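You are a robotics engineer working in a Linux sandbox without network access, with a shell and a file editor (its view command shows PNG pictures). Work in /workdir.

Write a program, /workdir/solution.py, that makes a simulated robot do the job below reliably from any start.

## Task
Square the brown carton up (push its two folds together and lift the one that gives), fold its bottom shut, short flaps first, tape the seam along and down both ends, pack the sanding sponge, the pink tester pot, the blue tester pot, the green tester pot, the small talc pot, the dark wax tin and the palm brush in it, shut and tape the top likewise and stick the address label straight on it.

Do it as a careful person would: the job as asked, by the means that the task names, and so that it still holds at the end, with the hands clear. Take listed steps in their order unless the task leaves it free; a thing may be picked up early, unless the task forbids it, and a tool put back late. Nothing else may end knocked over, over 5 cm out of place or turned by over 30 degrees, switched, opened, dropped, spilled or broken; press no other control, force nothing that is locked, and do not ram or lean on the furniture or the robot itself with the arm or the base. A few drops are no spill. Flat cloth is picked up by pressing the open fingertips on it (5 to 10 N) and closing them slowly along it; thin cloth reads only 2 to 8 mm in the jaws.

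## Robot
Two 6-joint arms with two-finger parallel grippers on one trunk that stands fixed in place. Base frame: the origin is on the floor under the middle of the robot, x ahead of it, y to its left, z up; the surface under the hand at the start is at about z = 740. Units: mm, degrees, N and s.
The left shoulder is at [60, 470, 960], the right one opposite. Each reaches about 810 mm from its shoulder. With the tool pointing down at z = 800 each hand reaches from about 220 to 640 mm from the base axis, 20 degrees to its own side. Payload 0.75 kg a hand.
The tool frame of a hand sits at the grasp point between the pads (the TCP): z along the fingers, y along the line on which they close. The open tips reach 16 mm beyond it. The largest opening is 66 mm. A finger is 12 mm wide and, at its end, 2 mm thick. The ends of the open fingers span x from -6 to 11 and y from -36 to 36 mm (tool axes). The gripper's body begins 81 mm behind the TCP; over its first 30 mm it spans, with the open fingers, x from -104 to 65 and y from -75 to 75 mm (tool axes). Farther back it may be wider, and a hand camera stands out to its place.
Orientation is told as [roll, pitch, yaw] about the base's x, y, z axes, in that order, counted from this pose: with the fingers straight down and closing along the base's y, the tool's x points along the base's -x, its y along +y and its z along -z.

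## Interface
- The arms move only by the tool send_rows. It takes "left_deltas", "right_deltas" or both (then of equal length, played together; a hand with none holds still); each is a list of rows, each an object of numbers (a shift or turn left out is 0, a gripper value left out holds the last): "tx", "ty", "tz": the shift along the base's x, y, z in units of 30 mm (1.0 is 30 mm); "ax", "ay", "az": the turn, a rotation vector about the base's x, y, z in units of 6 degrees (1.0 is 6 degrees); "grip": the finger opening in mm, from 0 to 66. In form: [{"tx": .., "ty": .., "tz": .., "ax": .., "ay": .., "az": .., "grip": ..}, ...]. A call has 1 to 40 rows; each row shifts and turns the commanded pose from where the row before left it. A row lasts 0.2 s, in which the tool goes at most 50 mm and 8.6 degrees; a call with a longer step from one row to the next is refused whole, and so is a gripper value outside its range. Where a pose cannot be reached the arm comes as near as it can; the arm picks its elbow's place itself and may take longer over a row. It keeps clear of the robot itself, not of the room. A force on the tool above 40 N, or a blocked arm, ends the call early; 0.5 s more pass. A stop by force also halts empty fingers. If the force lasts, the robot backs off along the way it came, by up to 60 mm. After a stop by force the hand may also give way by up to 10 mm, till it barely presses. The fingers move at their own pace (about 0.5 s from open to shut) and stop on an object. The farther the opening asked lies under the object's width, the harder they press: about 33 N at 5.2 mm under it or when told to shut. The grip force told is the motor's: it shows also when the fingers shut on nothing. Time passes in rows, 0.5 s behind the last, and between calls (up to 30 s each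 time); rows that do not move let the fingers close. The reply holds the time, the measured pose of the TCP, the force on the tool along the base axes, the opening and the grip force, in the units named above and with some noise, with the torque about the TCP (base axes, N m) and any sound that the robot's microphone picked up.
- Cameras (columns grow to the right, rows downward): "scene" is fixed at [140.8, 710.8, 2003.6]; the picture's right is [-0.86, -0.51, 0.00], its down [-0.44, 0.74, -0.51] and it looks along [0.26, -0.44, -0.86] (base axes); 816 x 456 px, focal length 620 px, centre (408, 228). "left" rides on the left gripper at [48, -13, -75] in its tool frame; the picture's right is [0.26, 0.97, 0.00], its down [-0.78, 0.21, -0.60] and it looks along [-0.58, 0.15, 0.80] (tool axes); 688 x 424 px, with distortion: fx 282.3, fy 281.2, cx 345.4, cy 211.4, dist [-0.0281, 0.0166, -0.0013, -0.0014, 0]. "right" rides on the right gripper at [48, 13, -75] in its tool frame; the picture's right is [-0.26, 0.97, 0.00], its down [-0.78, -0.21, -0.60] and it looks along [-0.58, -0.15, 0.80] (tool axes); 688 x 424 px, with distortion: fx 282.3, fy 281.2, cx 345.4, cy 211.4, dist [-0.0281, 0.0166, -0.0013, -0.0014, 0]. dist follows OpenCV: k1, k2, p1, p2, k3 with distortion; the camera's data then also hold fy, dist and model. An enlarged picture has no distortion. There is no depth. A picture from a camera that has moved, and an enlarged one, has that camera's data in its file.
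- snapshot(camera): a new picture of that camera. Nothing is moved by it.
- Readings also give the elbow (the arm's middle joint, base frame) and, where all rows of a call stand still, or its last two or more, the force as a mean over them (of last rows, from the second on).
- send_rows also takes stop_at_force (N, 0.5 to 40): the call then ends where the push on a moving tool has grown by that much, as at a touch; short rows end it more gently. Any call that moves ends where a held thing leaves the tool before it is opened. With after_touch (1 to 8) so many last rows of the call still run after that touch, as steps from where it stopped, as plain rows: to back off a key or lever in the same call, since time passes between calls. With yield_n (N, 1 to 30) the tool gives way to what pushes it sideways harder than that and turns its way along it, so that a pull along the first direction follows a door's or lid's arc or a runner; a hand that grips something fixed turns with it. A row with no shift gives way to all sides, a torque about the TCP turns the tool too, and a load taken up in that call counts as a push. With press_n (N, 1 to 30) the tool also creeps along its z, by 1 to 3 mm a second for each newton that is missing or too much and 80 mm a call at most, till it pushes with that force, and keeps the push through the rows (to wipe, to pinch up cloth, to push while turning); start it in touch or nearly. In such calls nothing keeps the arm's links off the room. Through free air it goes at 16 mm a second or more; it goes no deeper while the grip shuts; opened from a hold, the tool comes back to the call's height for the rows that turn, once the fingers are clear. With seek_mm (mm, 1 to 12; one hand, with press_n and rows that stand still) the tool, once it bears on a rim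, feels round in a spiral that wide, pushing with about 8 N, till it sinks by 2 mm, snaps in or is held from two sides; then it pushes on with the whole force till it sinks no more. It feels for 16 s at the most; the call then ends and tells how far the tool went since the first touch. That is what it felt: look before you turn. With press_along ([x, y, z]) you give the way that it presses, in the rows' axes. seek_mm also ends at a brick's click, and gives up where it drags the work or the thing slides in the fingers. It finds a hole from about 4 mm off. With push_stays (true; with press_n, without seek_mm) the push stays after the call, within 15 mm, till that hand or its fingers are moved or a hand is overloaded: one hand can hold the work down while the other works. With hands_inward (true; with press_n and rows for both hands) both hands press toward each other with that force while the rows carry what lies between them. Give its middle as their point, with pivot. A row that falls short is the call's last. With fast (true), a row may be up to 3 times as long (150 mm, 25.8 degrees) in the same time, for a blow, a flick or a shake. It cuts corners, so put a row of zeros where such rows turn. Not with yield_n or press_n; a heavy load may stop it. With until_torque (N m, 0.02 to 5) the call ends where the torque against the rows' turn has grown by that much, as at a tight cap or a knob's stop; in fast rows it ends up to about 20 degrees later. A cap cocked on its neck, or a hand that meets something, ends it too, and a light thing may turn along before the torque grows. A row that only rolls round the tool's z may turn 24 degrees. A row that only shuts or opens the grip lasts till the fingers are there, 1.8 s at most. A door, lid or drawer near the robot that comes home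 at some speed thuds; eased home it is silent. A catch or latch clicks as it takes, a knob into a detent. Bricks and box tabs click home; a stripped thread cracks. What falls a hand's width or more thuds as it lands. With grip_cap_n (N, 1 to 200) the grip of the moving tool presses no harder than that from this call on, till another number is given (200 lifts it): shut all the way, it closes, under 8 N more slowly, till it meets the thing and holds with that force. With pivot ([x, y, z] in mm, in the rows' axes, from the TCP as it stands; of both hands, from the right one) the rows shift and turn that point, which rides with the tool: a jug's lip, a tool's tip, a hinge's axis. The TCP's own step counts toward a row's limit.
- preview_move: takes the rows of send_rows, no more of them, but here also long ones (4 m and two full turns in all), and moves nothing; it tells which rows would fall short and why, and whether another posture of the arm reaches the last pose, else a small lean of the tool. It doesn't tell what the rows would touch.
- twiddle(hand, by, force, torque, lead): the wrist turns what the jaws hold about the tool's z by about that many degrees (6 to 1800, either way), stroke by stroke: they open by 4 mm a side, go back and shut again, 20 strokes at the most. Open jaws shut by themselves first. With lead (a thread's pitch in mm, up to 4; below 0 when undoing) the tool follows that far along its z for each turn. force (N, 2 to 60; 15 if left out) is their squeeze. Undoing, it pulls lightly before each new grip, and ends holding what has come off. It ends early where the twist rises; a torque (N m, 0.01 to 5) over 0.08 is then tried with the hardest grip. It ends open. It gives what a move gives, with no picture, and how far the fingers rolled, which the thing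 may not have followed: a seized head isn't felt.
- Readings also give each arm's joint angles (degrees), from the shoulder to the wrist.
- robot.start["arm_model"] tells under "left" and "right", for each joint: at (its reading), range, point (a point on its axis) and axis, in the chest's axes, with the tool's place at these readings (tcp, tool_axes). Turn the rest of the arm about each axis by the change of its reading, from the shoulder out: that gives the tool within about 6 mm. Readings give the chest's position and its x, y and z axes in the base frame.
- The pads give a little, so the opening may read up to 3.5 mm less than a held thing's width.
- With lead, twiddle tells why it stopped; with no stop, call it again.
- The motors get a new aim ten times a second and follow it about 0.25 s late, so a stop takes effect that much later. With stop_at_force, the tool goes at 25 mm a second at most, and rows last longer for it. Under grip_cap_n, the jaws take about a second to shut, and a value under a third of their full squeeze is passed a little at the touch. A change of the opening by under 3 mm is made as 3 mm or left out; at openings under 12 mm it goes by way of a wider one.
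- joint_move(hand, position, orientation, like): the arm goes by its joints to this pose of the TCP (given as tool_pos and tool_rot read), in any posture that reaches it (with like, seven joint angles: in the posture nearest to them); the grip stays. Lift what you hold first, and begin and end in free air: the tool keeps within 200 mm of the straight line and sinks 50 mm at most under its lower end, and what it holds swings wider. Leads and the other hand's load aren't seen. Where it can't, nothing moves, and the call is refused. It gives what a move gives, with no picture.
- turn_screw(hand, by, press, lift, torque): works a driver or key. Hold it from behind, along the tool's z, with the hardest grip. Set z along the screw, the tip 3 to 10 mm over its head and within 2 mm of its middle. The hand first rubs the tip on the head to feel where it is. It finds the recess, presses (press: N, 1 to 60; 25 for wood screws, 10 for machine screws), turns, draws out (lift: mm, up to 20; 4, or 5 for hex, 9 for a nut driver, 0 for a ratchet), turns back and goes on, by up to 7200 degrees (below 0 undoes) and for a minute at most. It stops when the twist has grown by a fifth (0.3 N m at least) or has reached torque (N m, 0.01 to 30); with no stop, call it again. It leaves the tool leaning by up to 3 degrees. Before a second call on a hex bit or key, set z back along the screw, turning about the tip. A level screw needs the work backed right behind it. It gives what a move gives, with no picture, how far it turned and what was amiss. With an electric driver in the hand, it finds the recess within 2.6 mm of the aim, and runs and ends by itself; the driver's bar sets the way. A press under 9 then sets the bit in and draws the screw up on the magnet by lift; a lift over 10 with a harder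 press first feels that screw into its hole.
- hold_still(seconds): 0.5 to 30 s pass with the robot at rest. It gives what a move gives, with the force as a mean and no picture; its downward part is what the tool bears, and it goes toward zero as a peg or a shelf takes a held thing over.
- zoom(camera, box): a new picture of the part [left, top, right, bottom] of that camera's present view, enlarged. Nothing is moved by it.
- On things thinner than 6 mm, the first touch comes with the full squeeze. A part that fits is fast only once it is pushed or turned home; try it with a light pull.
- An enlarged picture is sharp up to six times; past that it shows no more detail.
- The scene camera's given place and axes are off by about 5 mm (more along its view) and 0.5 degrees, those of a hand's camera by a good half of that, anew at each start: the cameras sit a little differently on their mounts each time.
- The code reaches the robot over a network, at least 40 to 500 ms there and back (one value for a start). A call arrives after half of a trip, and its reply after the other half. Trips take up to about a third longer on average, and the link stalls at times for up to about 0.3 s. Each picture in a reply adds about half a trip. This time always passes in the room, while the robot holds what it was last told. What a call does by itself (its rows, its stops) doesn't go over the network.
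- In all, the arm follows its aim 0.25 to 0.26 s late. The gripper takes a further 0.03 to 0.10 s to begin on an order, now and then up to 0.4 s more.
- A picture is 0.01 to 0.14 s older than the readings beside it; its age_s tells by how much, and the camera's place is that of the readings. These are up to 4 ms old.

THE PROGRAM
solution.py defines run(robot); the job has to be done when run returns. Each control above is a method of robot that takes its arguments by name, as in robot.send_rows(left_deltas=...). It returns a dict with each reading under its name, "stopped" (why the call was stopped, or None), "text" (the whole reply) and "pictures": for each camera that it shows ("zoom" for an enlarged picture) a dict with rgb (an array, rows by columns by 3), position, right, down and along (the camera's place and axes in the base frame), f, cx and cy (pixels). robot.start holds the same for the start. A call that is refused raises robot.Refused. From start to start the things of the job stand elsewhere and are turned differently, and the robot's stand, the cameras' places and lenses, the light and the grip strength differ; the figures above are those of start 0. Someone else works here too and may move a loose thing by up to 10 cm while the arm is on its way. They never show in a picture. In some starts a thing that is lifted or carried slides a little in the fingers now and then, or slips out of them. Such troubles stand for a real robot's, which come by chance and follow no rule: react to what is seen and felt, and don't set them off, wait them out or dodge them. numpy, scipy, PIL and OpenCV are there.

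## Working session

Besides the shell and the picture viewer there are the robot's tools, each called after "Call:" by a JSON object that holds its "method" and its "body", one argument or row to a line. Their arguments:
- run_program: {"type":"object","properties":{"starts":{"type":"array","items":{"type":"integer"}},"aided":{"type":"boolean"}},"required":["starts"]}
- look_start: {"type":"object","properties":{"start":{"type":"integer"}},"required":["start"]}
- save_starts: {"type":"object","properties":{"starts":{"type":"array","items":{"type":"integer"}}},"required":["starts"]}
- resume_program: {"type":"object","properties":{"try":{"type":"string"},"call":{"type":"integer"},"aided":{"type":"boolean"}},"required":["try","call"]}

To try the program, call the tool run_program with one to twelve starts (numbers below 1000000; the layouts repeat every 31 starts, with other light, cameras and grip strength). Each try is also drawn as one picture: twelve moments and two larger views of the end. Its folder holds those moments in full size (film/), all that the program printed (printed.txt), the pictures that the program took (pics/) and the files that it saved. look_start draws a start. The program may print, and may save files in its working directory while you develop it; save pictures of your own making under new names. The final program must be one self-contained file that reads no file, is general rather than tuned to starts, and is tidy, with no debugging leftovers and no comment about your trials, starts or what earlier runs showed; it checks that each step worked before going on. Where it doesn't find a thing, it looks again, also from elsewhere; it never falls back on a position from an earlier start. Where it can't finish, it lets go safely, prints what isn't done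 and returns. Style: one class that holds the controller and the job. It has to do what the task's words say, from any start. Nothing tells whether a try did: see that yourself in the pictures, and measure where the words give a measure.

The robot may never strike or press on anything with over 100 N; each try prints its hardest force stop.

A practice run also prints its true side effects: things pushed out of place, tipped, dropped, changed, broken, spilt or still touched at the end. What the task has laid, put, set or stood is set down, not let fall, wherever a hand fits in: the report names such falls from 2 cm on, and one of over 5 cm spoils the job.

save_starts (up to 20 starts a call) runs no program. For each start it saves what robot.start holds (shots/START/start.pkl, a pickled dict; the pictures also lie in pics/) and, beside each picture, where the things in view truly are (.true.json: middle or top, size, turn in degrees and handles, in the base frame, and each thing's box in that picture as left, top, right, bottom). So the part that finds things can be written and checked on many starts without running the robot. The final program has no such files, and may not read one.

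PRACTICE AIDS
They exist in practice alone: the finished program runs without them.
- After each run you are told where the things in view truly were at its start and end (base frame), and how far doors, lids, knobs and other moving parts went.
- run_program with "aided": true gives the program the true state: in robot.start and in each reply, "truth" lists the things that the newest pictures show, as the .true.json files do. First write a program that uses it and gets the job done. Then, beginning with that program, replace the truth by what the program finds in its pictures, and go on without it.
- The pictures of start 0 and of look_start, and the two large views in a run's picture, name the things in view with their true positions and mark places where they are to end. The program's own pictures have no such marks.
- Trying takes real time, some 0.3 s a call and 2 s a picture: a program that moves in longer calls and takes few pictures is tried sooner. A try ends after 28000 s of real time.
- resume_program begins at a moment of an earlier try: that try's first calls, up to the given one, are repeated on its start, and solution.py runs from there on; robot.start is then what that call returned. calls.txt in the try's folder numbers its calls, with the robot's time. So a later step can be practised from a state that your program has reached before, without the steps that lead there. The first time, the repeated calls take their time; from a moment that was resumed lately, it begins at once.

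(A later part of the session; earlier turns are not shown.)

Call:
{"method": "run_program", "body": {
  "starts": [0,4,6,19,9,13,3,11],
  "aided": true
}}

```text
start 0: the program did not end by itself; ended at 1578 s after 800 calls; force stops 0; side effects: kit carton front top is still touched; kit gun is still touched; picture: runs/083_start0/film.png
truly, at the start (base frame, mm): brown carton middle [466.0, 40.0, 742.0], turned -84.0 degrees; sanding sponge middle [517.0, 231.0, 752.0], turned -39.0 degrees; brown carton inside top [417.0, 35.0, 828.0], turned -84.0 degrees; pink tester pot middle [483.0, 456.0, 762.0], turned 118.0 degrees; blue tester pot middle [331.0, 322.0, 762.0], turned 44.0 degrees; green tester pot middle [592.0, 429.0, 762.0], turned -174.0 degrees; small talc pot middle [499.0, 344.0, 762.0], turned -23.0 degrees; dark wax tin middle [393.0, 428.0, 753.0], turned -122.0 degrees; palm brush middle [426.0, 249.0, 761.0], turned -180.0 degrees; address label middle [571.0, -461.0, 815.0], turned -91.0 degrees; brown carton left bottom flap middle [368.0, 64.0, 749.0], turned to 0.0 degrees (shut 90.0, open 0.0); brown carton front bottom flap middle [368.0, 29.0, 742.0], turned to 0.0 degrees (shut 90.0, open 0.0); brown carton left wall middle [462.0, 75.0, 749.0], turned to 2.0 degrees (shut 90.0, open 0.0); brown carton back bottom flap middle [387.0, -140.0, 752.0], turned to 0.0 degrees (shut 90.0, open 0.0); brown carton back wall middle [486.0, -129.0, 752.0], turned to 178.0 degrees (shut 90.0, open 0.0); brown carton left top flap middle [557.0, 86.0, 749.0], turned to 0.0 degrees (shut 90.0, open 0.0)
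truly, at the end (base frame, mm): brown carton middle [514.0, 43.0, 797.0], turned -33.0 degrees; address label middle [571.0, -461.0, 815.0], turned -91.0 degrees; brown carton front top flap middle [490.0, 7.0, 853.0], turned to 90.3 degrees (shut 90.0, open 0.0); red tape gun middle [305.0, 78.0, 1043.0], turned -38.0 degrees; brown carton right top flap middle [535.0, -76.0, 848.0], turned to 92.0 degrees (shut 90.0, open 0.0); brown carton left top flap middle [404.0, 12.0, 849.0], turned to 90.6 degrees (shut 90.0, open 0.0); brown carton back top flap middle [449.0, -70.0, 853.0], turned to 90.0 degrees (shut 90.0, open 0.0); brown carton right wall middle [572.0, -98.0, 797.0], turned to 87.7 degrees (shut 90.0, open 0.0); brown carton left wall middle [367.0, 34.0, 797.0], turned to 87.7 degrees (shut 90.0, open 0.0); brown carton back wall middle [425.0, -107.0, 797.0], turned to 92.3 degrees (shut 90.0, open 0.0); carton leaflet middle [795.0, 192.0, 873.0], turned -90.0 degrees
truly, parts that move: brown carton left bottom flap turns from 90 (shut) to 0 (open) degrees: 0 at the start, -18.3 to 148.8 on the way, 89.8 at the end; brown carton front bottom flap turns from 90 (shut) to 0 (open) degrees: 0 at the start, -1.5 to 90.3 on the way, 90 at the end; brown carton left wall turns from 90 (shut) to 0 (open) degrees: 2 at the start, 2 to 135 on the way, 87.7 at the end; brown carton back bottom flap turns from 90 (shut) to 0 (open) degrees: 0 at the start, -1.5 to 90.3 on the way, 90 at the end; brown carton back wall turns from 90 (shut) to 0 (open) degrees: 178 at the start, 45 to 178 on the way, 92.3 at the end; brown carton left top flap turns from 90 (shut) to 0 (open) degrees: 0 at the start, -47.5 to 146.7 on the way, 90.6 at the end; brown carton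 right bottom flap turns from 90 (shut) to 0 (open) degrees: -0 at the start, -16.3 to 147.2 on the way, 89.7 at the end; brown carton right wall turns from 90 (shut) to 0 (open) degrees: 2 at the start, 2 to 135 on the way, 87.7 at the end
Trouble: the pink tester pot is not in the hand
Trouble: the tape has not taken
Trouble: the tape has not taken
Trouble: the tape has not taken
WATCHDOG

start 4: the program did not end by itself; ended at 1606 s after 745 calls; force stops 0; side effects: kit carton back top is still touched; kit gun is still touched; kit gun does not stay where it was left; picture: runs/083_start4/film.png
truly, at the start (base frame, mm): sanding sponge middle [475.0, 435.0, 752.0], turned 151.0 degrees; brown carton inside top [297.0, 23.0, 828.0], turned -75.0 degrees; pink tester pot middle [547.0, 264.0, 762.0], turned -83.0 degrees; blue tester pot middle [547.0, 151.0, 762.0], turned 158.0 degrees; green tester pot middle [325.0, 410.0, 762.0], turned -167.0 degrees; small talc pot middle [248.0, 285.0, 762.0], turned 22.0 degrees; dark wax tin middle [356.0, 255.0, 753.0], turned -67.0 degrees; palm brush middle [450.0, 240.0, 761.0], turned -112.0 degrees; address label middle [444.0, -463.0, 815.0], turned -89.0 degrees; brown carton left wall middle [335.0, 70.0, 749.0], turned to 2.0 degrees (shut 90.0, open 0.0); brown carton left top flap middle [427.0, 95.0, 749.0], turned to 0.0 degrees (shut 90.0, open 0.0); brown carton left bottom flap middle [244.0, 44.0, 749.0], turned to 0.0 degrees (shut 90.0, open 0.0); brown carton front top flap middle [440.0, 62.0, 742.0], turned to 0.0 degrees (shut 90.0, open 0.0); brown carton front bottom flap middle [249.0, 10.0, 742.0], turned to 0.0 degrees (shut 90.0, open 0.0); brown carton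 back wall middle [390.0, -128.0, 752.0], turned to 178.0 degrees (shut 90.0, open 0.0); brown carton back top flap middle [485.0, -102.0, 752.0], turned to 0.0 degrees (shut 90.0, open 0.0)
truly, at the end (base frame, mm): brown carton middle [502.0, 14.0, 797.0], turned -39.0 degrees; address label middle [444.0, -463.0, 815.0], turned -89.0 degrees; brown carton left top flap middle [390.0, -6.0, 849.0], turned to 90.5 degrees (shut 90.0, open 0.0); brown carton back top flap middle [425.0, -92.0, 853.0], turned to 90.3 degrees (shut 90.0, open 0.0); red tape gun middle [569.0, -225.0, 1026.0], turned 5.0 degrees; brown carton front top flap middle [475.0, -20.0, 853.0], turned to 90.2 degrees (shut 90.0, open 0.0); brown carton left wall middle [355.0, 20.0, 797.0], turned to 87.7 degrees (shut 90.0, open 0.0); brown carton back wall middle [398.0, -126.0, 797.0], turned to 92.3 degrees (shut 90.0, open 0.0); brown carton right top flap middle [510.0, -107.0, 848.0], turned to 91.8 degrees (shut 90.0, open 0.0); brown carton right wall middle [545.0, -133.0, 797.0], turned to 87.7 degrees (shut 90.0, open 0.0); carton leaflet middle [689.0, 190.0, 873.0], turned -90.0 degrees; label feeder middle [470.0, -462.0, 777.0], turned -89.0 degrees
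truly, parts that move: brown carton left wall turns from 90 (shut) to 0 (open) degrees: 2 at the start, 2 to 135 on the way, 87.7 at the end; brown carton left top flap turns from 90 (shut) to 0 (open) degrees: 0 at the start, -47.2 to 146.8 on the way, 90.5 at the end; brown carton left bottom flap turns from 90 (shut) to 0 (open) degrees: 0 at the start, -15.3 to 150.7 on the way, 89.8 at the end; brown carton front top flap turns from 90 (shut) to 0 (open) degrees: 0 at the start, -39.6 to 90.3 on the way, 90.2 at the end; brown carton front bottom flap turns from 90 (shut) to 0 (open) degrees: 0 at the start, -1.4 to 90.4 on the way, 90 at the end; brown carton back wall turns from 90 (shut) to 0 (open) degrees: 178 at the start, 45 to 178 on the way, 92.3 at the end; brown carton back top flap turns from 90 (shut) to 0 (open) degrees: 0 at the start, -35.4 to 90.3 on the way, 90.3 at the end; brown carton back bottom flap turns from 90 (shut) to 0 (open) degrees: 0 at the start, -1.4 to 90.3 on the way, 90 at the end
Trouble: the tape has not taken
Trouble: the tape has not taken
Trouble: the tape has not taken
WATCHDOG

start 6: the program did not end by itself; ended at 1645 s after 781 calls; force stops 2, the hardest at 40 N; side effects: kit carton back top is still touched; kit gun is still touched; kit gun does not stay where it was left; picture: runs/083_start6/film.png
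truly, at the start (base frame, mm): sanding sponge middle [463.0, 418.0, 752.0], turned 6.0 degrees; brown carton inside top [242.0, -32.0, 828.0], turned -68.0 degrees; pink tester pot middle [306.0, 299.0, 762.0], turned 102.0 degrees; blue tester pot middle [436.0, 298.0, 762.0], turned -174.0 degrees; green tester pot middle [267.0, 189.0, 762.0], turned -129.0 degrees; small talc pot middle [331.0, 371.0, 762.0], turned 175.0 degrees; dark wax tin middle [218.0, 309.0, 753.0], turned -44.0 degrees; palm brush middle [396.0, 178.0, 761.0], turned -45.0 degrees; address label middle [447.0, -517.0, 815.0], turned -94.0 degrees; brown carton left top flap middle [362.0, 55.0, 749.0], turned to 0.0 degrees (shut 90.0, open 0.0); brown carton front top flap middle [379.0, 24.0, 742.0], turned to 0.0 degrees (shut 90.0, open 0.0); brown carton left wall middle [274.0, 19.0, 749.0], turned to 2.0 degrees (shut 90.0, open 0.0); brown carton left bottom flap middle [186.0, -17.0, 749.0], turned to 0.0 degrees (shut 90.0, open 0.0); brown carton back top flap middle [444.0, -133.0, 752.0], turned to 0.0 degrees (shut 90.0, open 0.0); brown carton back wall middle [353.0, -170.0, 752.0], turned to 178.0 degrees (shut 90.0, open 0.0); cross rail middle [362.0, 474.0, 746.0], turned 0.0 degrees
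truly, at the end (base frame, mm): brown carton middle [486.0, -21.0, 797.0], turned -42.0 degrees; address label middle [447.0, -517.0, 815.0], turned -94.0 degrees; brown carton back top flap middle [404.0, -123.0, 853.0], turned to 90.3 degrees (shut 90.0, open 0.0); red tape gun middle [530.0, -265.0, 1027.0], turned -33.0 degrees; brown carton front top flap middle [457.0, -53.0, 853.0], turned to 90.2 degrees (shut 90.0, open 0.0); brown carton back wall middle [375.0, -155.0, 797.0], turned to 92.3 degrees (shut 90.0, open 0.0); brown carton right top flap middle [488.0, -141.0, 847.0], turned to 92.2 degrees (shut 90.0, open 0.0); brown carton right wall middle [522.0, -169.0, 797.0], turned to 87.7 degrees (shut 90.0, open 0.0); carton leaflet middle [641.0, 139.0, 873.0], turned -90.0 degrees; label feeder middle [473.0, -519.0, 777.0], turned -94.0 degrees
truly, parts that move: brown carton left top flap turns from 90 (shut) to 0 (open) degrees: 0 at the start, -44.4 to 147.5 on the way, 90.6 at the end; brown carton front top flap turns from 90 (shut) to 0 (open) degrees: 0 at the start, -42 to 90.4 on the way, 90.2 at the end; brown carton left wall turns from 90 (shut) to 0 (open) degrees: 2 at the start, 2 to 135 on the way, 87.7 at the end; brown carton left bottom flap turns from 90 (shut) to 0 (open) degrees: 0 at the start, -13.9 to 151.1 on the way, 89.8 at the end; brown carton back top flap turns from 90 (shut) to 0 (open) degrees: 0 at the start, -62.2 to 90.4 on the way, 90.3 at the end; brown carton back wall turns from 90 (shut) to 0 (open) degrees: 178 at the start, 45 to 178 on the way, 92.3 at the end; brown carton front bottom flap turns from 90 (shut) to 0 (open) degrees: 0 at the start, -1.5 to 90.4 on the way, 89.9 at the end; brown carton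 back bottom flap turns from 90 (shut) to 0 (open) degrees: 0 at the start, -0.6 to 90.3 on the way, 90 at the end
Trouble: the tape has not taken
Trouble: the tape has not taken
Trouble: the tape has not taken
WATCHDOG

start 19: the program did not end by itself; ended at 1639 s after 765 calls; force stops 0; side effects: kit carton front top is still touched; kit gun is still touched; picture: runs/083_start19/film.png
truly, at the start (base frame, mm): sanding sponge middle [485.0, 250.0, 752.0], turned -97.0 degrees; brown carton inside top [230.0, 67.0, 828.0], turned -74.0 degrees; pink tester pot middle [224.0, 267.0, 762.0], turned 93.0 degrees; blue tester pot middle [309.0, 405.0, 762.0], turned 76.0 degrees; green tester pot middle [542.0, -66.0, 762.0], turned -38.0 degrees; small talc pot middle [223.0, 360.0, 762.0], turned -171.0 degrees; dark wax tin middle [324.0, 304.0, 753.0], turned 54.0 degrees; palm brush middle [411.0, 349.0, 761.0], turned -129.0 degrees; address label middle [401.0, -413.0, 815.0], turned -95.0 degrees; brown carton back wall middle [325.0, -82.0, 752.0], turned to 178.0 degrees (shut 90.0, open 0.0); brown carton back top flap middle [420.0, -54.0, 752.0], turned to 0.0 degrees (shut 90.0, open 0.0); brown carton front top flap middle [373.0, 109.0, 742.0], turned to 0.0 degrees (shut 90.0, open 0.0); brown carton left top flap middle [359.0, 142.0, 749.0], turned to 0.0 degrees (shut 90.0, open 0.0); brown carton left wall middle [268.0, 115.0, 749.0], turned to 2.0 degrees (shut 90.0, open 0.0); brown carton back bottom flap middle [231.0, -109.0, 752.0], turned to 0.0 degrees (shut 90.0, open 0.0); brown carton front bottom flap middle [183.0, 54.0, 742.0], turned to 0.0 degrees (shut 90.0, open 0.0)
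truly, at the end (base frame, mm): brown carton middle [498.0, 33.0, 797.0], turned -34.0 degrees; address label middle [401.0, -413.0, 815.0], turned -95.0 degrees; brown carton front top flap middle [474.0, -3.0, 853.0], turned to 90.3 degrees (shut 90.0, open 0.0); red tape gun middle [275.0, 86.0, 912.0], turned -37.0 degrees; brown carton right top flap middle [517.0, -86.0, 847.0], turned to 92.1 degrees (shut 90.0, open 0.0); brown carton left top flap middle [388.0, 4.0, 847.0], turned to 93.2 degrees (shut 90.0, open 0.0); brown carton back top flap middle [430.0, -79.0, 853.0], turned to 90.1 degrees (shut 90.0, open 0.0); brown carton right wall middle [553.0, -109.0, 797.0], turned to 87.8 degrees (shut 90.0, open 0.0); brown carton left wall middle [351.0, 26.0, 797.0], turned to 87.8 degrees (shut 90.0, open 0.0); brown carton back wall middle [406.0, -115.0, 797.0], turned to 92.2 degrees (shut 90.0, open 0.0); carton leaflet middle [644.0, 241.0, 873.0], turned -89.0 degrees; label feeder middle [427.0, -415.0, 777.0], turned -95.0 degrees
truly, parts that move: brown carton back wall turns from 90 (shut) to 0 (open) degrees: 178 at the start, 45 to 178 on the way, 92.2 at the end; brown carton back top flap turns from 90 (shut) to 0 (open) degrees: 0 at the start, -33.6 to 90.4 on the way, 90.1 at the end; brown carton front top flap turns from 90 (shut) to 0 (open) degrees: 0 at the start, -38.4 to 90.4 on the way, 90.3 at the end; brown carton left top flap turns from 90 (shut) to 0 (open) degrees: 0 at the start, -47.7 to 150.4 on the way, 93.2 at the end; brown carton left wall turns from 90 (shut) to 0 (open) degrees: 2 at the start, 2 to 135 on the way, 87.8 at the end; brown carton back bottom flap turns from 90 (shut) to 0 (open) degrees: 0 at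 the start, -25.9 to 90.3 on the way, 90 at the end; brown carton front bottom flap turns from 90 (shut) to 0 (open) degrees: 0 at the start, -20.4 to 90.4 on the way, 90.1 at the end; brown carton left bottom flap turns from 90 (shut) to 0 (open) degrees: 0 at the start, -18.6 to 152.3 on the way, 89.8 at the end
Trouble: the tape has not taken
Trouble: the tape has not taken
WATCHDOG

start 9: the program ran to its end; ended at 1088 s after 558 calls; force stops 4, the hardest at 40 N; side effects: kit carton back top is still touched; kit carton front top is still touched; picture: runs/083_start9/film.png
truly, at the start (base frame, mm): brown carton middle [427.0, 141.0, 742.0], turned -87.0 degrees; sanding sponge middle [427.0, 377.0, 752.0], turned 69.0 degrees; brown carton inside top [377.0, 139.0, 828.0], turned -87.0 degrees; pink tester pot middle [332.0, 340.0, 762.0], turned -96.0 degrees; blue tester pot middle [435.0, 478.0, 762.0], turned 137.0 degrees; green tester pot middle [331.0, 558.0, 762.0], turned 155.0 degrees; small talc pot middle [517.0, 519.0, 762.0], turned -69.0 degrees; dark wax tin middle [302.0, 414.0, 753.0], turned -56.0 degrees; palm brush middle [270.0, 278.0, 761.0], turned 70.0 degrees; address label middle [518.0, -369.0, 815.0], turned -87.0 degrees; brown carton back bottom flap middle [337.0, -34.0, 752.0], turned to 0.0 degrees (shut 90.0, open 0.0); brown carton front bottom flap middle [328.0, 136.0, 742.0], turned to 0.0 degrees (shut 90.0, open 0.0); brown carton left bottom flap middle [330.0, 171.0, 749.0], turned to 0.0 degrees (shut 90.0, open 0.0); brown carton back wall middle [436.0, -28.0, 752.0], turned to 178.0 degrees (shut 90.0, open 0.0); brown carton left wall middle [425.0, 176.0, 749.0], turned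 to 2.0 degrees (shut 90.0, open 0.0); brown carton back top flap middle [534.0, -23.0, 752.0], turned to 0.0 degrees (shut 90.0, open 0.0)
truly, at the end (base frame, mm): brown carton middle [495.0, 80.0, 797.0], turned -27.0 degrees; sanding sponge middle [521.0, -73.0, 760.0], turned 64.0 degrees; green tester pot middle [478.0, 11.0, 765.0], turned -153.0 degrees; dark wax tin middle [556.0, 12.0, 760.0], turned -170.0 degrees; address label middle [518.0, -369.0, 815.0], turned -87.0 degrees; brown carton left top flap middle [388.0, 40.0, 848.0], turned to 91.7 degrees (shut 90.0, open 0.0); brown carton front top flap middle [475.0, 42.0, 853.0], turned to 90.3 degrees (shut 90.0, open 0.0); brown carton back top flap middle [440.0, -38.0, 853.0], turned to 90.3 degrees (shut 90.0, open 0.0); brown carton left wall middle [349.0, 58.0, 797.0], turned to 87.7 degrees (shut 90.0, open 0.0); brown carton back wall middle [420.0, -77.0, 797.0], turned to 92.3 degrees (shut 90.0, open 0.0); brown carton right top flap middle [527.0, -36.0, 848.0], turned to 91.5 degrees (shut 90.0, open 0.0); brown carton front bottom flap middle [475.0, 42.0, 742.0], turned to 90.0 degrees (shut 90.0, open 0.0); brown carton right bottom flap middle [527.0, -36.0, 745.0], turned to 89.8 degrees (shut 90.0, open 0.0); brown carton right wall middle [566.0, -54.0, 797.0], turned to 87.7 degrees (shut 90.0, open 0.0); label feeder middle [544.0, -368.0, 777.0], turned -87.0 degrees; red tape gun middle [696.0, -72.0, 767.0], turned -128.0 degrees
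truly, parts that move: brown carton back bottom flap turns from 90 (shut) to 0 (open) degrees: 0 at the start, -1.1 to 90.4 on the way, 90 at the end; brown carton front bottom flap turns from 90 (shut) to 0 (open) degrees: 0 at the start, -1.5 to 90.4 on the way, 90 at the end; brown carton left bottom flap turns from 90 (shut) to 0 (open) degrees: 0 at the start, -17.7 to 150.2 on the way, 89.8 at the end; brown carton back wall turns from 90 (shut) to 0 (open) degrees: 178 at the start, 45 to 178 on the way, 92.3 at the end; brown carton left wall turns from 90 (shut) to 0 (open) degrees: 2 at the start, 2 to 135 on the way, 87.7 at the end; brown carton back top flap turns from 90 (shut) to 0 (open) degrees: 0 at the start, -35.6 to 90.5 on the way, 90.3 at the end; brown carton left top flap turns from 90 (shut) to 0 (open) degrees: 0 at the start, -48 to 150.4 on the way, 91.7 at the end; brown carton front top flap turns from 90 (shut) to 0 (open) degrees: 0 at the start, -37.7 to 90.3 on the way, 90.3 at the end
Trouble: a short flap has sprung up again
Trouble: stopped in row 9 (right hand): the force

start 13: the program ran to its end; ended at 956 s after 509 calls; force stops 0; side effects: none; picture: runs/083_start13/film.png
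truly, at the start (base frame, mm): brown carton middle [497.0, 155.0, 742.0], turned -90.0 degrees; sanding sponge middle [635.0, 355.0, 752.0], turned -87.0 degrees; brown carton inside top [447.0, 155.0, 828.0], turned -90.0 degrees; pink tester pot middle [465.0, 517.0, 762.0], turned -90.0 degrees; blue tester pot middle [392.0, 321.0, 762.0], turned -49.0 degrees; green tester pot middle [542.0, 340.0, 762.0], turned -78.0 degrees; small talc pot middle [397.0, 482.0, 762.0], turned 75.0 degrees; dark wax tin middle [477.0, 430.0, 753.0], turned -98.0 degrees; palm brush middle [585.0, 459.0, 761.0], turned -68.0 degrees; address label middle [572.0, -360.0, 815.0], turned -90.0 degrees; brown carton back bottom flap middle [398.0, -15.0, 752.0], turned to 0.0 degrees (shut 90.0, open 0.0); brown carton front bottom flap middle [398.0, 155.0, 742.0], turned to 0.0 degrees (shut 90.0, open 0.0); brown carton left bottom flap middle [402.0, 190.0, 749.0], turned to 0.0 degrees (shut 90.0, open 0.0); brown carton back wall middle [497.0, -15.0, 752.0], turned to 178.0 degrees (shut 90.0, open 0.0); cross rail middle [512.0, 624.0, 746.0], turned 0.0 degrees; brown carton left wall middle [497.0, 190.0, 749.0], turned to 2.0 degrees (shut 90.0, open 0.0)
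truly, at the end (base frame, mm): brown carton middle [477.0, 16.0, 797.0], turned -95.0 degrees; sanding sponge middle [345.0, -70.0, 760.0], turned 180.0 degrees; brown carton inside top [391.0, 23.0, 748.0], turned -95.0 degrees; pink tester pot middle [328.0, 8.0, 765.0], turned 178.0 degrees; blue tester pot middle [443.0, 4.0, 766.0], turned 22.0 degrees; green tester pot middle [393.0, 3.0, 767.0], turned -149.0 degrees; small talc pot middle [362.0, 43.0, 768.0], turned 102.0 degrees; dark wax tin middle [436.0, -70.0, 760.0], turned 154.0 degrees; palm brush middle [655.0, 453.0, 761.0], turned 0.0 degrees; address label middle [572.0, -360.0, 815.0], turned -90.0 degrees; brown carton right top flap middle [380.0, -119.0, 889.0], turned to -24.1 degrees (shut 90.0, open 0.0); brown carton back top flap middle [292.0, 24.0, 895.0], turned to -15.8 degrees (shut 90.0, open 0.0); cross rail middle [512.0, 624.0, 746.0], turned 0.0 degrees; brown carton right wall middle [381.0, -102.0, 797.0], turned to 87.7 degrees (shut 90.0, open 0.0); brown carton front top flap middle [491.0, 15.0, 894.0], turned to -18.4 degrees (shut 90.0, open 0.0); cross rail middle [512.0, 680.0, 746.0], turned 0.0 degrees
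truly, parts that move: brown carton back bottom flap turns from 90 (shut) to 0 (open) degrees: 0 at the start, -0.8 to 90.3 on the way, 90 at the end; brown carton front bottom flap turns from 90 (shut) to 0 (open) degrees: 0 at the start, -0.7 to 90.3 on the way, 90 at the end; brown carton left bottom flap turns from 90 (shut) to 0 (open) degrees: 0 at the start, -18.2 to 148.4 on the way, 89.7 at the end; brown carton back wall turns from 90 (shut) to 0 (open) degrees: 178 at the start, 45 to 178 on the way, 92.3 at the end; brown carton left wall turns from 90 (shut) to 0 (open) degrees: 2 at the start, 2 to 135 on the way, 87.7 at the end; brown carton left top flap turns from 90 (shut) to 0 (open) degrees: 0 at the start, -48.5 to 0 on the way, -24 at the end; brown carton right wall turns from 90 (shut) to 0 (open) degrees: 2 at the start, 2 to 135 on the way, 87.7 at the end; brown carton right bottom flap turns from 90 (shut) to 0 (open) degrees: -0 at the start, -20 to 149.4 on the way, 89.7 at the end
Trouble: the palm brush is not in the hand
Trouble: the palm brush is not in the hand
Trouble: the palm brush is not in the hand
Trouble: the palm brush is not in the hand
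Trouble: the palm brush is not in the hand

start 3: the program did not end by itself; ended at 1576 s after 755 calls; force stops 0; side effects: kit carton back top is still touched; kit carton front top is still touched; kit gun is still touched; picture: runs/083_start3/film.png
truly, at the start (base frame, mm): brown carton middle [418.0, 109.0, 742.0], turned -86.0 degrees; sanding sponge middle [488.0, 319.0, 752.0], turned -6.0 degrees; brown carton inside top [369.0, 105.0, 828.0], turned -86.0 degrees; pink tester pot middle [324.0, 516.0, 762.0], turned 64.0 degrees; blue tester pot middle [363.0, 295.0, 762.0], turned 177.0 degrees; green tester pot middle [240.0, 81.0, 762.0], turned 88.0 degrees; small talc pot middle [275.0, 312.0, 762.0], turned -33.0 degrees; dark wax tin middle [332.0, 414.0, 753.0], turned -13.0 degrees; palm brush middle [534.0, 476.0, 761.0], turned 103.0 degrees; address label middle [471.0, -411.0, 815.0], turned -90.0 degrees; brown carton back bottom flap middle [333.0, -68.0, 752.0], turned to 0.0 degrees (shut 90.0, open 0.0); brown carton back wall middle [431.0, -60.0, 752.0], turned to 178.0 degrees (shut 90.0, open 0.0); brown carton front bottom flap middle [320.0, 102.0, 742.0], turned to 0.0 degrees (shut 90.0, open 0.0); brown carton left bottom flap middle [321.0, 137.0, 749.0], turned to 0.0 degrees (shut 90.0, open 0.0); brown carton left wall middle [415.0, 144.0, 749.0], turned to 2.0 degrees (shut 90.0, open 0.0); brown carton back top flap middle [530.0, -53.0, 752.0], turned to 0.0 degrees (shut 90.0, open 0.0)
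truly, at the end (base frame, mm): brown carton middle [519.0, 36.0, 797.0], turned -36.0 degrees; address label middle [471.0, -411.0, 815.0], turned -90.0 degrees; brown carton left top flap middle [408.0, 12.0, 847.0], turned to 92.7 degrees (shut 90.0, open 0.0); red tape gun middle [530.0, -78.0, 1014.0], turned -49.0 degrees; brown carton back top flap middle [448.0, -73.0, 853.0], turned to 90.3 degrees (shut 90.0, open 0.0); brown carton front top flap middle [494.0, 1.0, 853.0], turned to 90.3 degrees (shut 90.0, open 0.0); brown carton left wall middle [372.0, 36.0, 797.0], turned to 87.7 degrees (shut 90.0, open 0.0); brown carton back wall middle [422.0, -108.0, 797.0], turned to 92.3 degrees (shut 90.0, open 0.0); brown carton right top flap middle [533.0, -83.0, 848.0], turned to 91.3 degrees (shut 90.0, open 0.0); brown carton right wall middle [569.0, -108.0, 797.0], turned to 87.7 degrees (shut 90.0, open 0.0); carton leaflet middle [677.0, 275.0, 873.0], turned -92.0 degrees; label feeder middle [497.0, -412.0, 777.0], turned -90.0 degrees
truly, parts that move: brown carton back bottom flap turns from 90 (shut) to 0 (open) degrees: 0 at the start, -0.7 to 90.3 on the way, 90 at the end; brown carton back wall turns from 90 (shut) to 0 (open) degrees: 178 at the start, 45.6 to 178 on the way, 92.3 at the end; brown carton front bottom flap turns from 90 (shut) to 0 (open) degrees: 0 at the start, -1.3 to 90.4 on the way, 90 at the end; brown carton left bottom flap turns from 90 (shut) to 0 (open) degrees: 0 at the start, -19.3 to 151.5 on the way, 89.8 at the end; brown carton left wall turns from 90 (shut) to 0 (open) degrees: 2 at the start, 2 to 134.4 on the way, 87.7 at the end; brown carton back top flap turns from 90 (shut) to 0 (open) degrees: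 0 at the start, -35.2 to 90.5 on the way, 90.3 at the end; brown carton left top flap turns from 90 (shut) to 0 (open) degrees: 0 at the start, -48 to 152.1 on the way, 92.7 at the end; brown carton right bottom flap turns from 90 (shut) to 0 (open) degrees: -0 at the start, -18.9 to 149 on the way, 89.7 at the end
Trouble: the tape has not taken
Trouble: the tape has not taken
Trouble: the tape has not taken
WATCHDOG

start 11: the program did not end by itself; ended at 1647 s after 789 calls; force stops 0; side effects: kit carton back top is still touched; kit gun is still touched; picture: runs/083_start11/film.png
truly, at the start (base frame, mm): brown carton middle [411.0, 27.0, 742.0], turned -82.0 degrees; sanding sponge middle [585.0, 229.0, 752.0], turned -102.0 degrees; brown carton inside top [362.0, 20.0, 828.0], turned -82.0 degrees; pink tester pot middle [473.0, 328.0, 762.0], turned 84.0 degrees; blue tester pot middle [422.0, 233.0, 762.0], turned -136.0 degrees; green tester pot middle [376.0, 329.0, 762.0], turned -69.0 degrees; small talc pot middle [486.0, 448.0, 762.0], turned 139.0 degrees; dark wax tin middle [368.0, 420.0, 753.0], turned -72.0 degrees; palm brush middle [653.0, 337.0, 761.0], turned -95.0 degrees; address label middle [530.0, -466.0, 815.0], turned -96.0 degrees; brown carton front bottom flap middle [313.0, 13.0, 742.0], turned to 0.0 degrees (shut 90.0, open 0.0); brown carton left bottom flap middle [312.0, 49.0, 749.0], turned to 0.0 degrees (shut 90.0, open 0.0); brown carton left wall middle [406.0, 62.0, 749.0], turned to 2.0 degrees (shut 90.0, open 0.0); brown carton back bottom flap middle [337.0, -155.0, 752.0], turned to 0.0 degrees (shut 90.0, open 0.0); brown carton back wall middle [435.0, -141.0, 752.0],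 turned to 178.0 degrees (shut 90.0, open 0.0); brown carton front top flap middle [509.0, 41.0, 742.0], turned to 0.0 degrees (shut 90.0, open 0.0)
truly, at the end (base frame, mm): brown carton middle [509.0, 45.0, 797.0], turned -32.0 degrees; address label middle [530.0, -466.0, 815.0], turned -96.0 degrees; brown carton left top flap middle [400.0, 13.0, 849.0], turned to 90.5 degrees (shut 90.0, open 0.0); brown carton back top flap middle [445.0, -69.0, 853.0], turned to 90.3 degrees (shut 90.0, open 0.0); red tape gun middle [526.0, -66.0, 1014.0], turned -36.0 degrees; brown carton front top flap middle [486.0, 9.0, 853.0], turned to 90.2 degrees (shut 90.0, open 0.0); brown carton left wall middle [362.0, 34.0, 797.0], turned to 87.7 degrees (shut 90.0, open 0.0); brown carton back wall middle [422.0, -105.0, 797.0], turned to 92.3 degrees (shut 90.0, open 0.0); brown carton right top flap middle [531.0, -73.0, 848.0], turned to 91.2 degrees (shut 90.0, open 0.0); brown carton right wall middle [569.0, -95.0, 797.0], turned to 87.7 degrees (shut 90.0, open 0.0); carton leaflet middle [798.0, 138.0, 873.0], turned -90.0 degrees
truly, parts that move: brown carton front bottom flap turns from 90 (shut) to 0 (open) degrees: 0 at the start, -1.4 to 90.3 on the way, 90 at the end; brown carton left bottom flap turns from 90 (shut) to 0 (open) degrees: 0 at the start, -19.4 to 149 on the way, 89.8 at the end; brown carton left wall turns from 90 (shut) to 0 (open) degrees: 2 at the start, 2 to 135 on the way, 87.7 at the end; brown carton back bottom flap turns from 90 (shut) to 0 (open) degrees: 0 at the start, -1.1 to 90.4 on the way, 90.1 at the end; brown carton back wall turns from 90 (shut) to 0 (open) degrees: 178 at the start, 45 to 178 on the way, 92.3 at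 the end; brown carton front top flap turns from 90 (shut) to 0 (open) degrees: 0 at the start, -41.9 to 90.3 on the way, 90.2 at the end; brown carton left top flap turns from 90 (shut) to 0 (open) degrees: 0 at the start, -48.8 to 147.9 on the way, 90.5 at the end; brown carton right bottom flap turns from 90 (shut) to 0 (open) degrees: -0 at the start, -17.8 to 152 on the way, 89.7 at the end
Trouble: the palm brush is not in the hand
Trouble: the tape has not taken
Trouble: the tape has not taken
Trouble: the tape has not taken
WATCHDOG
```

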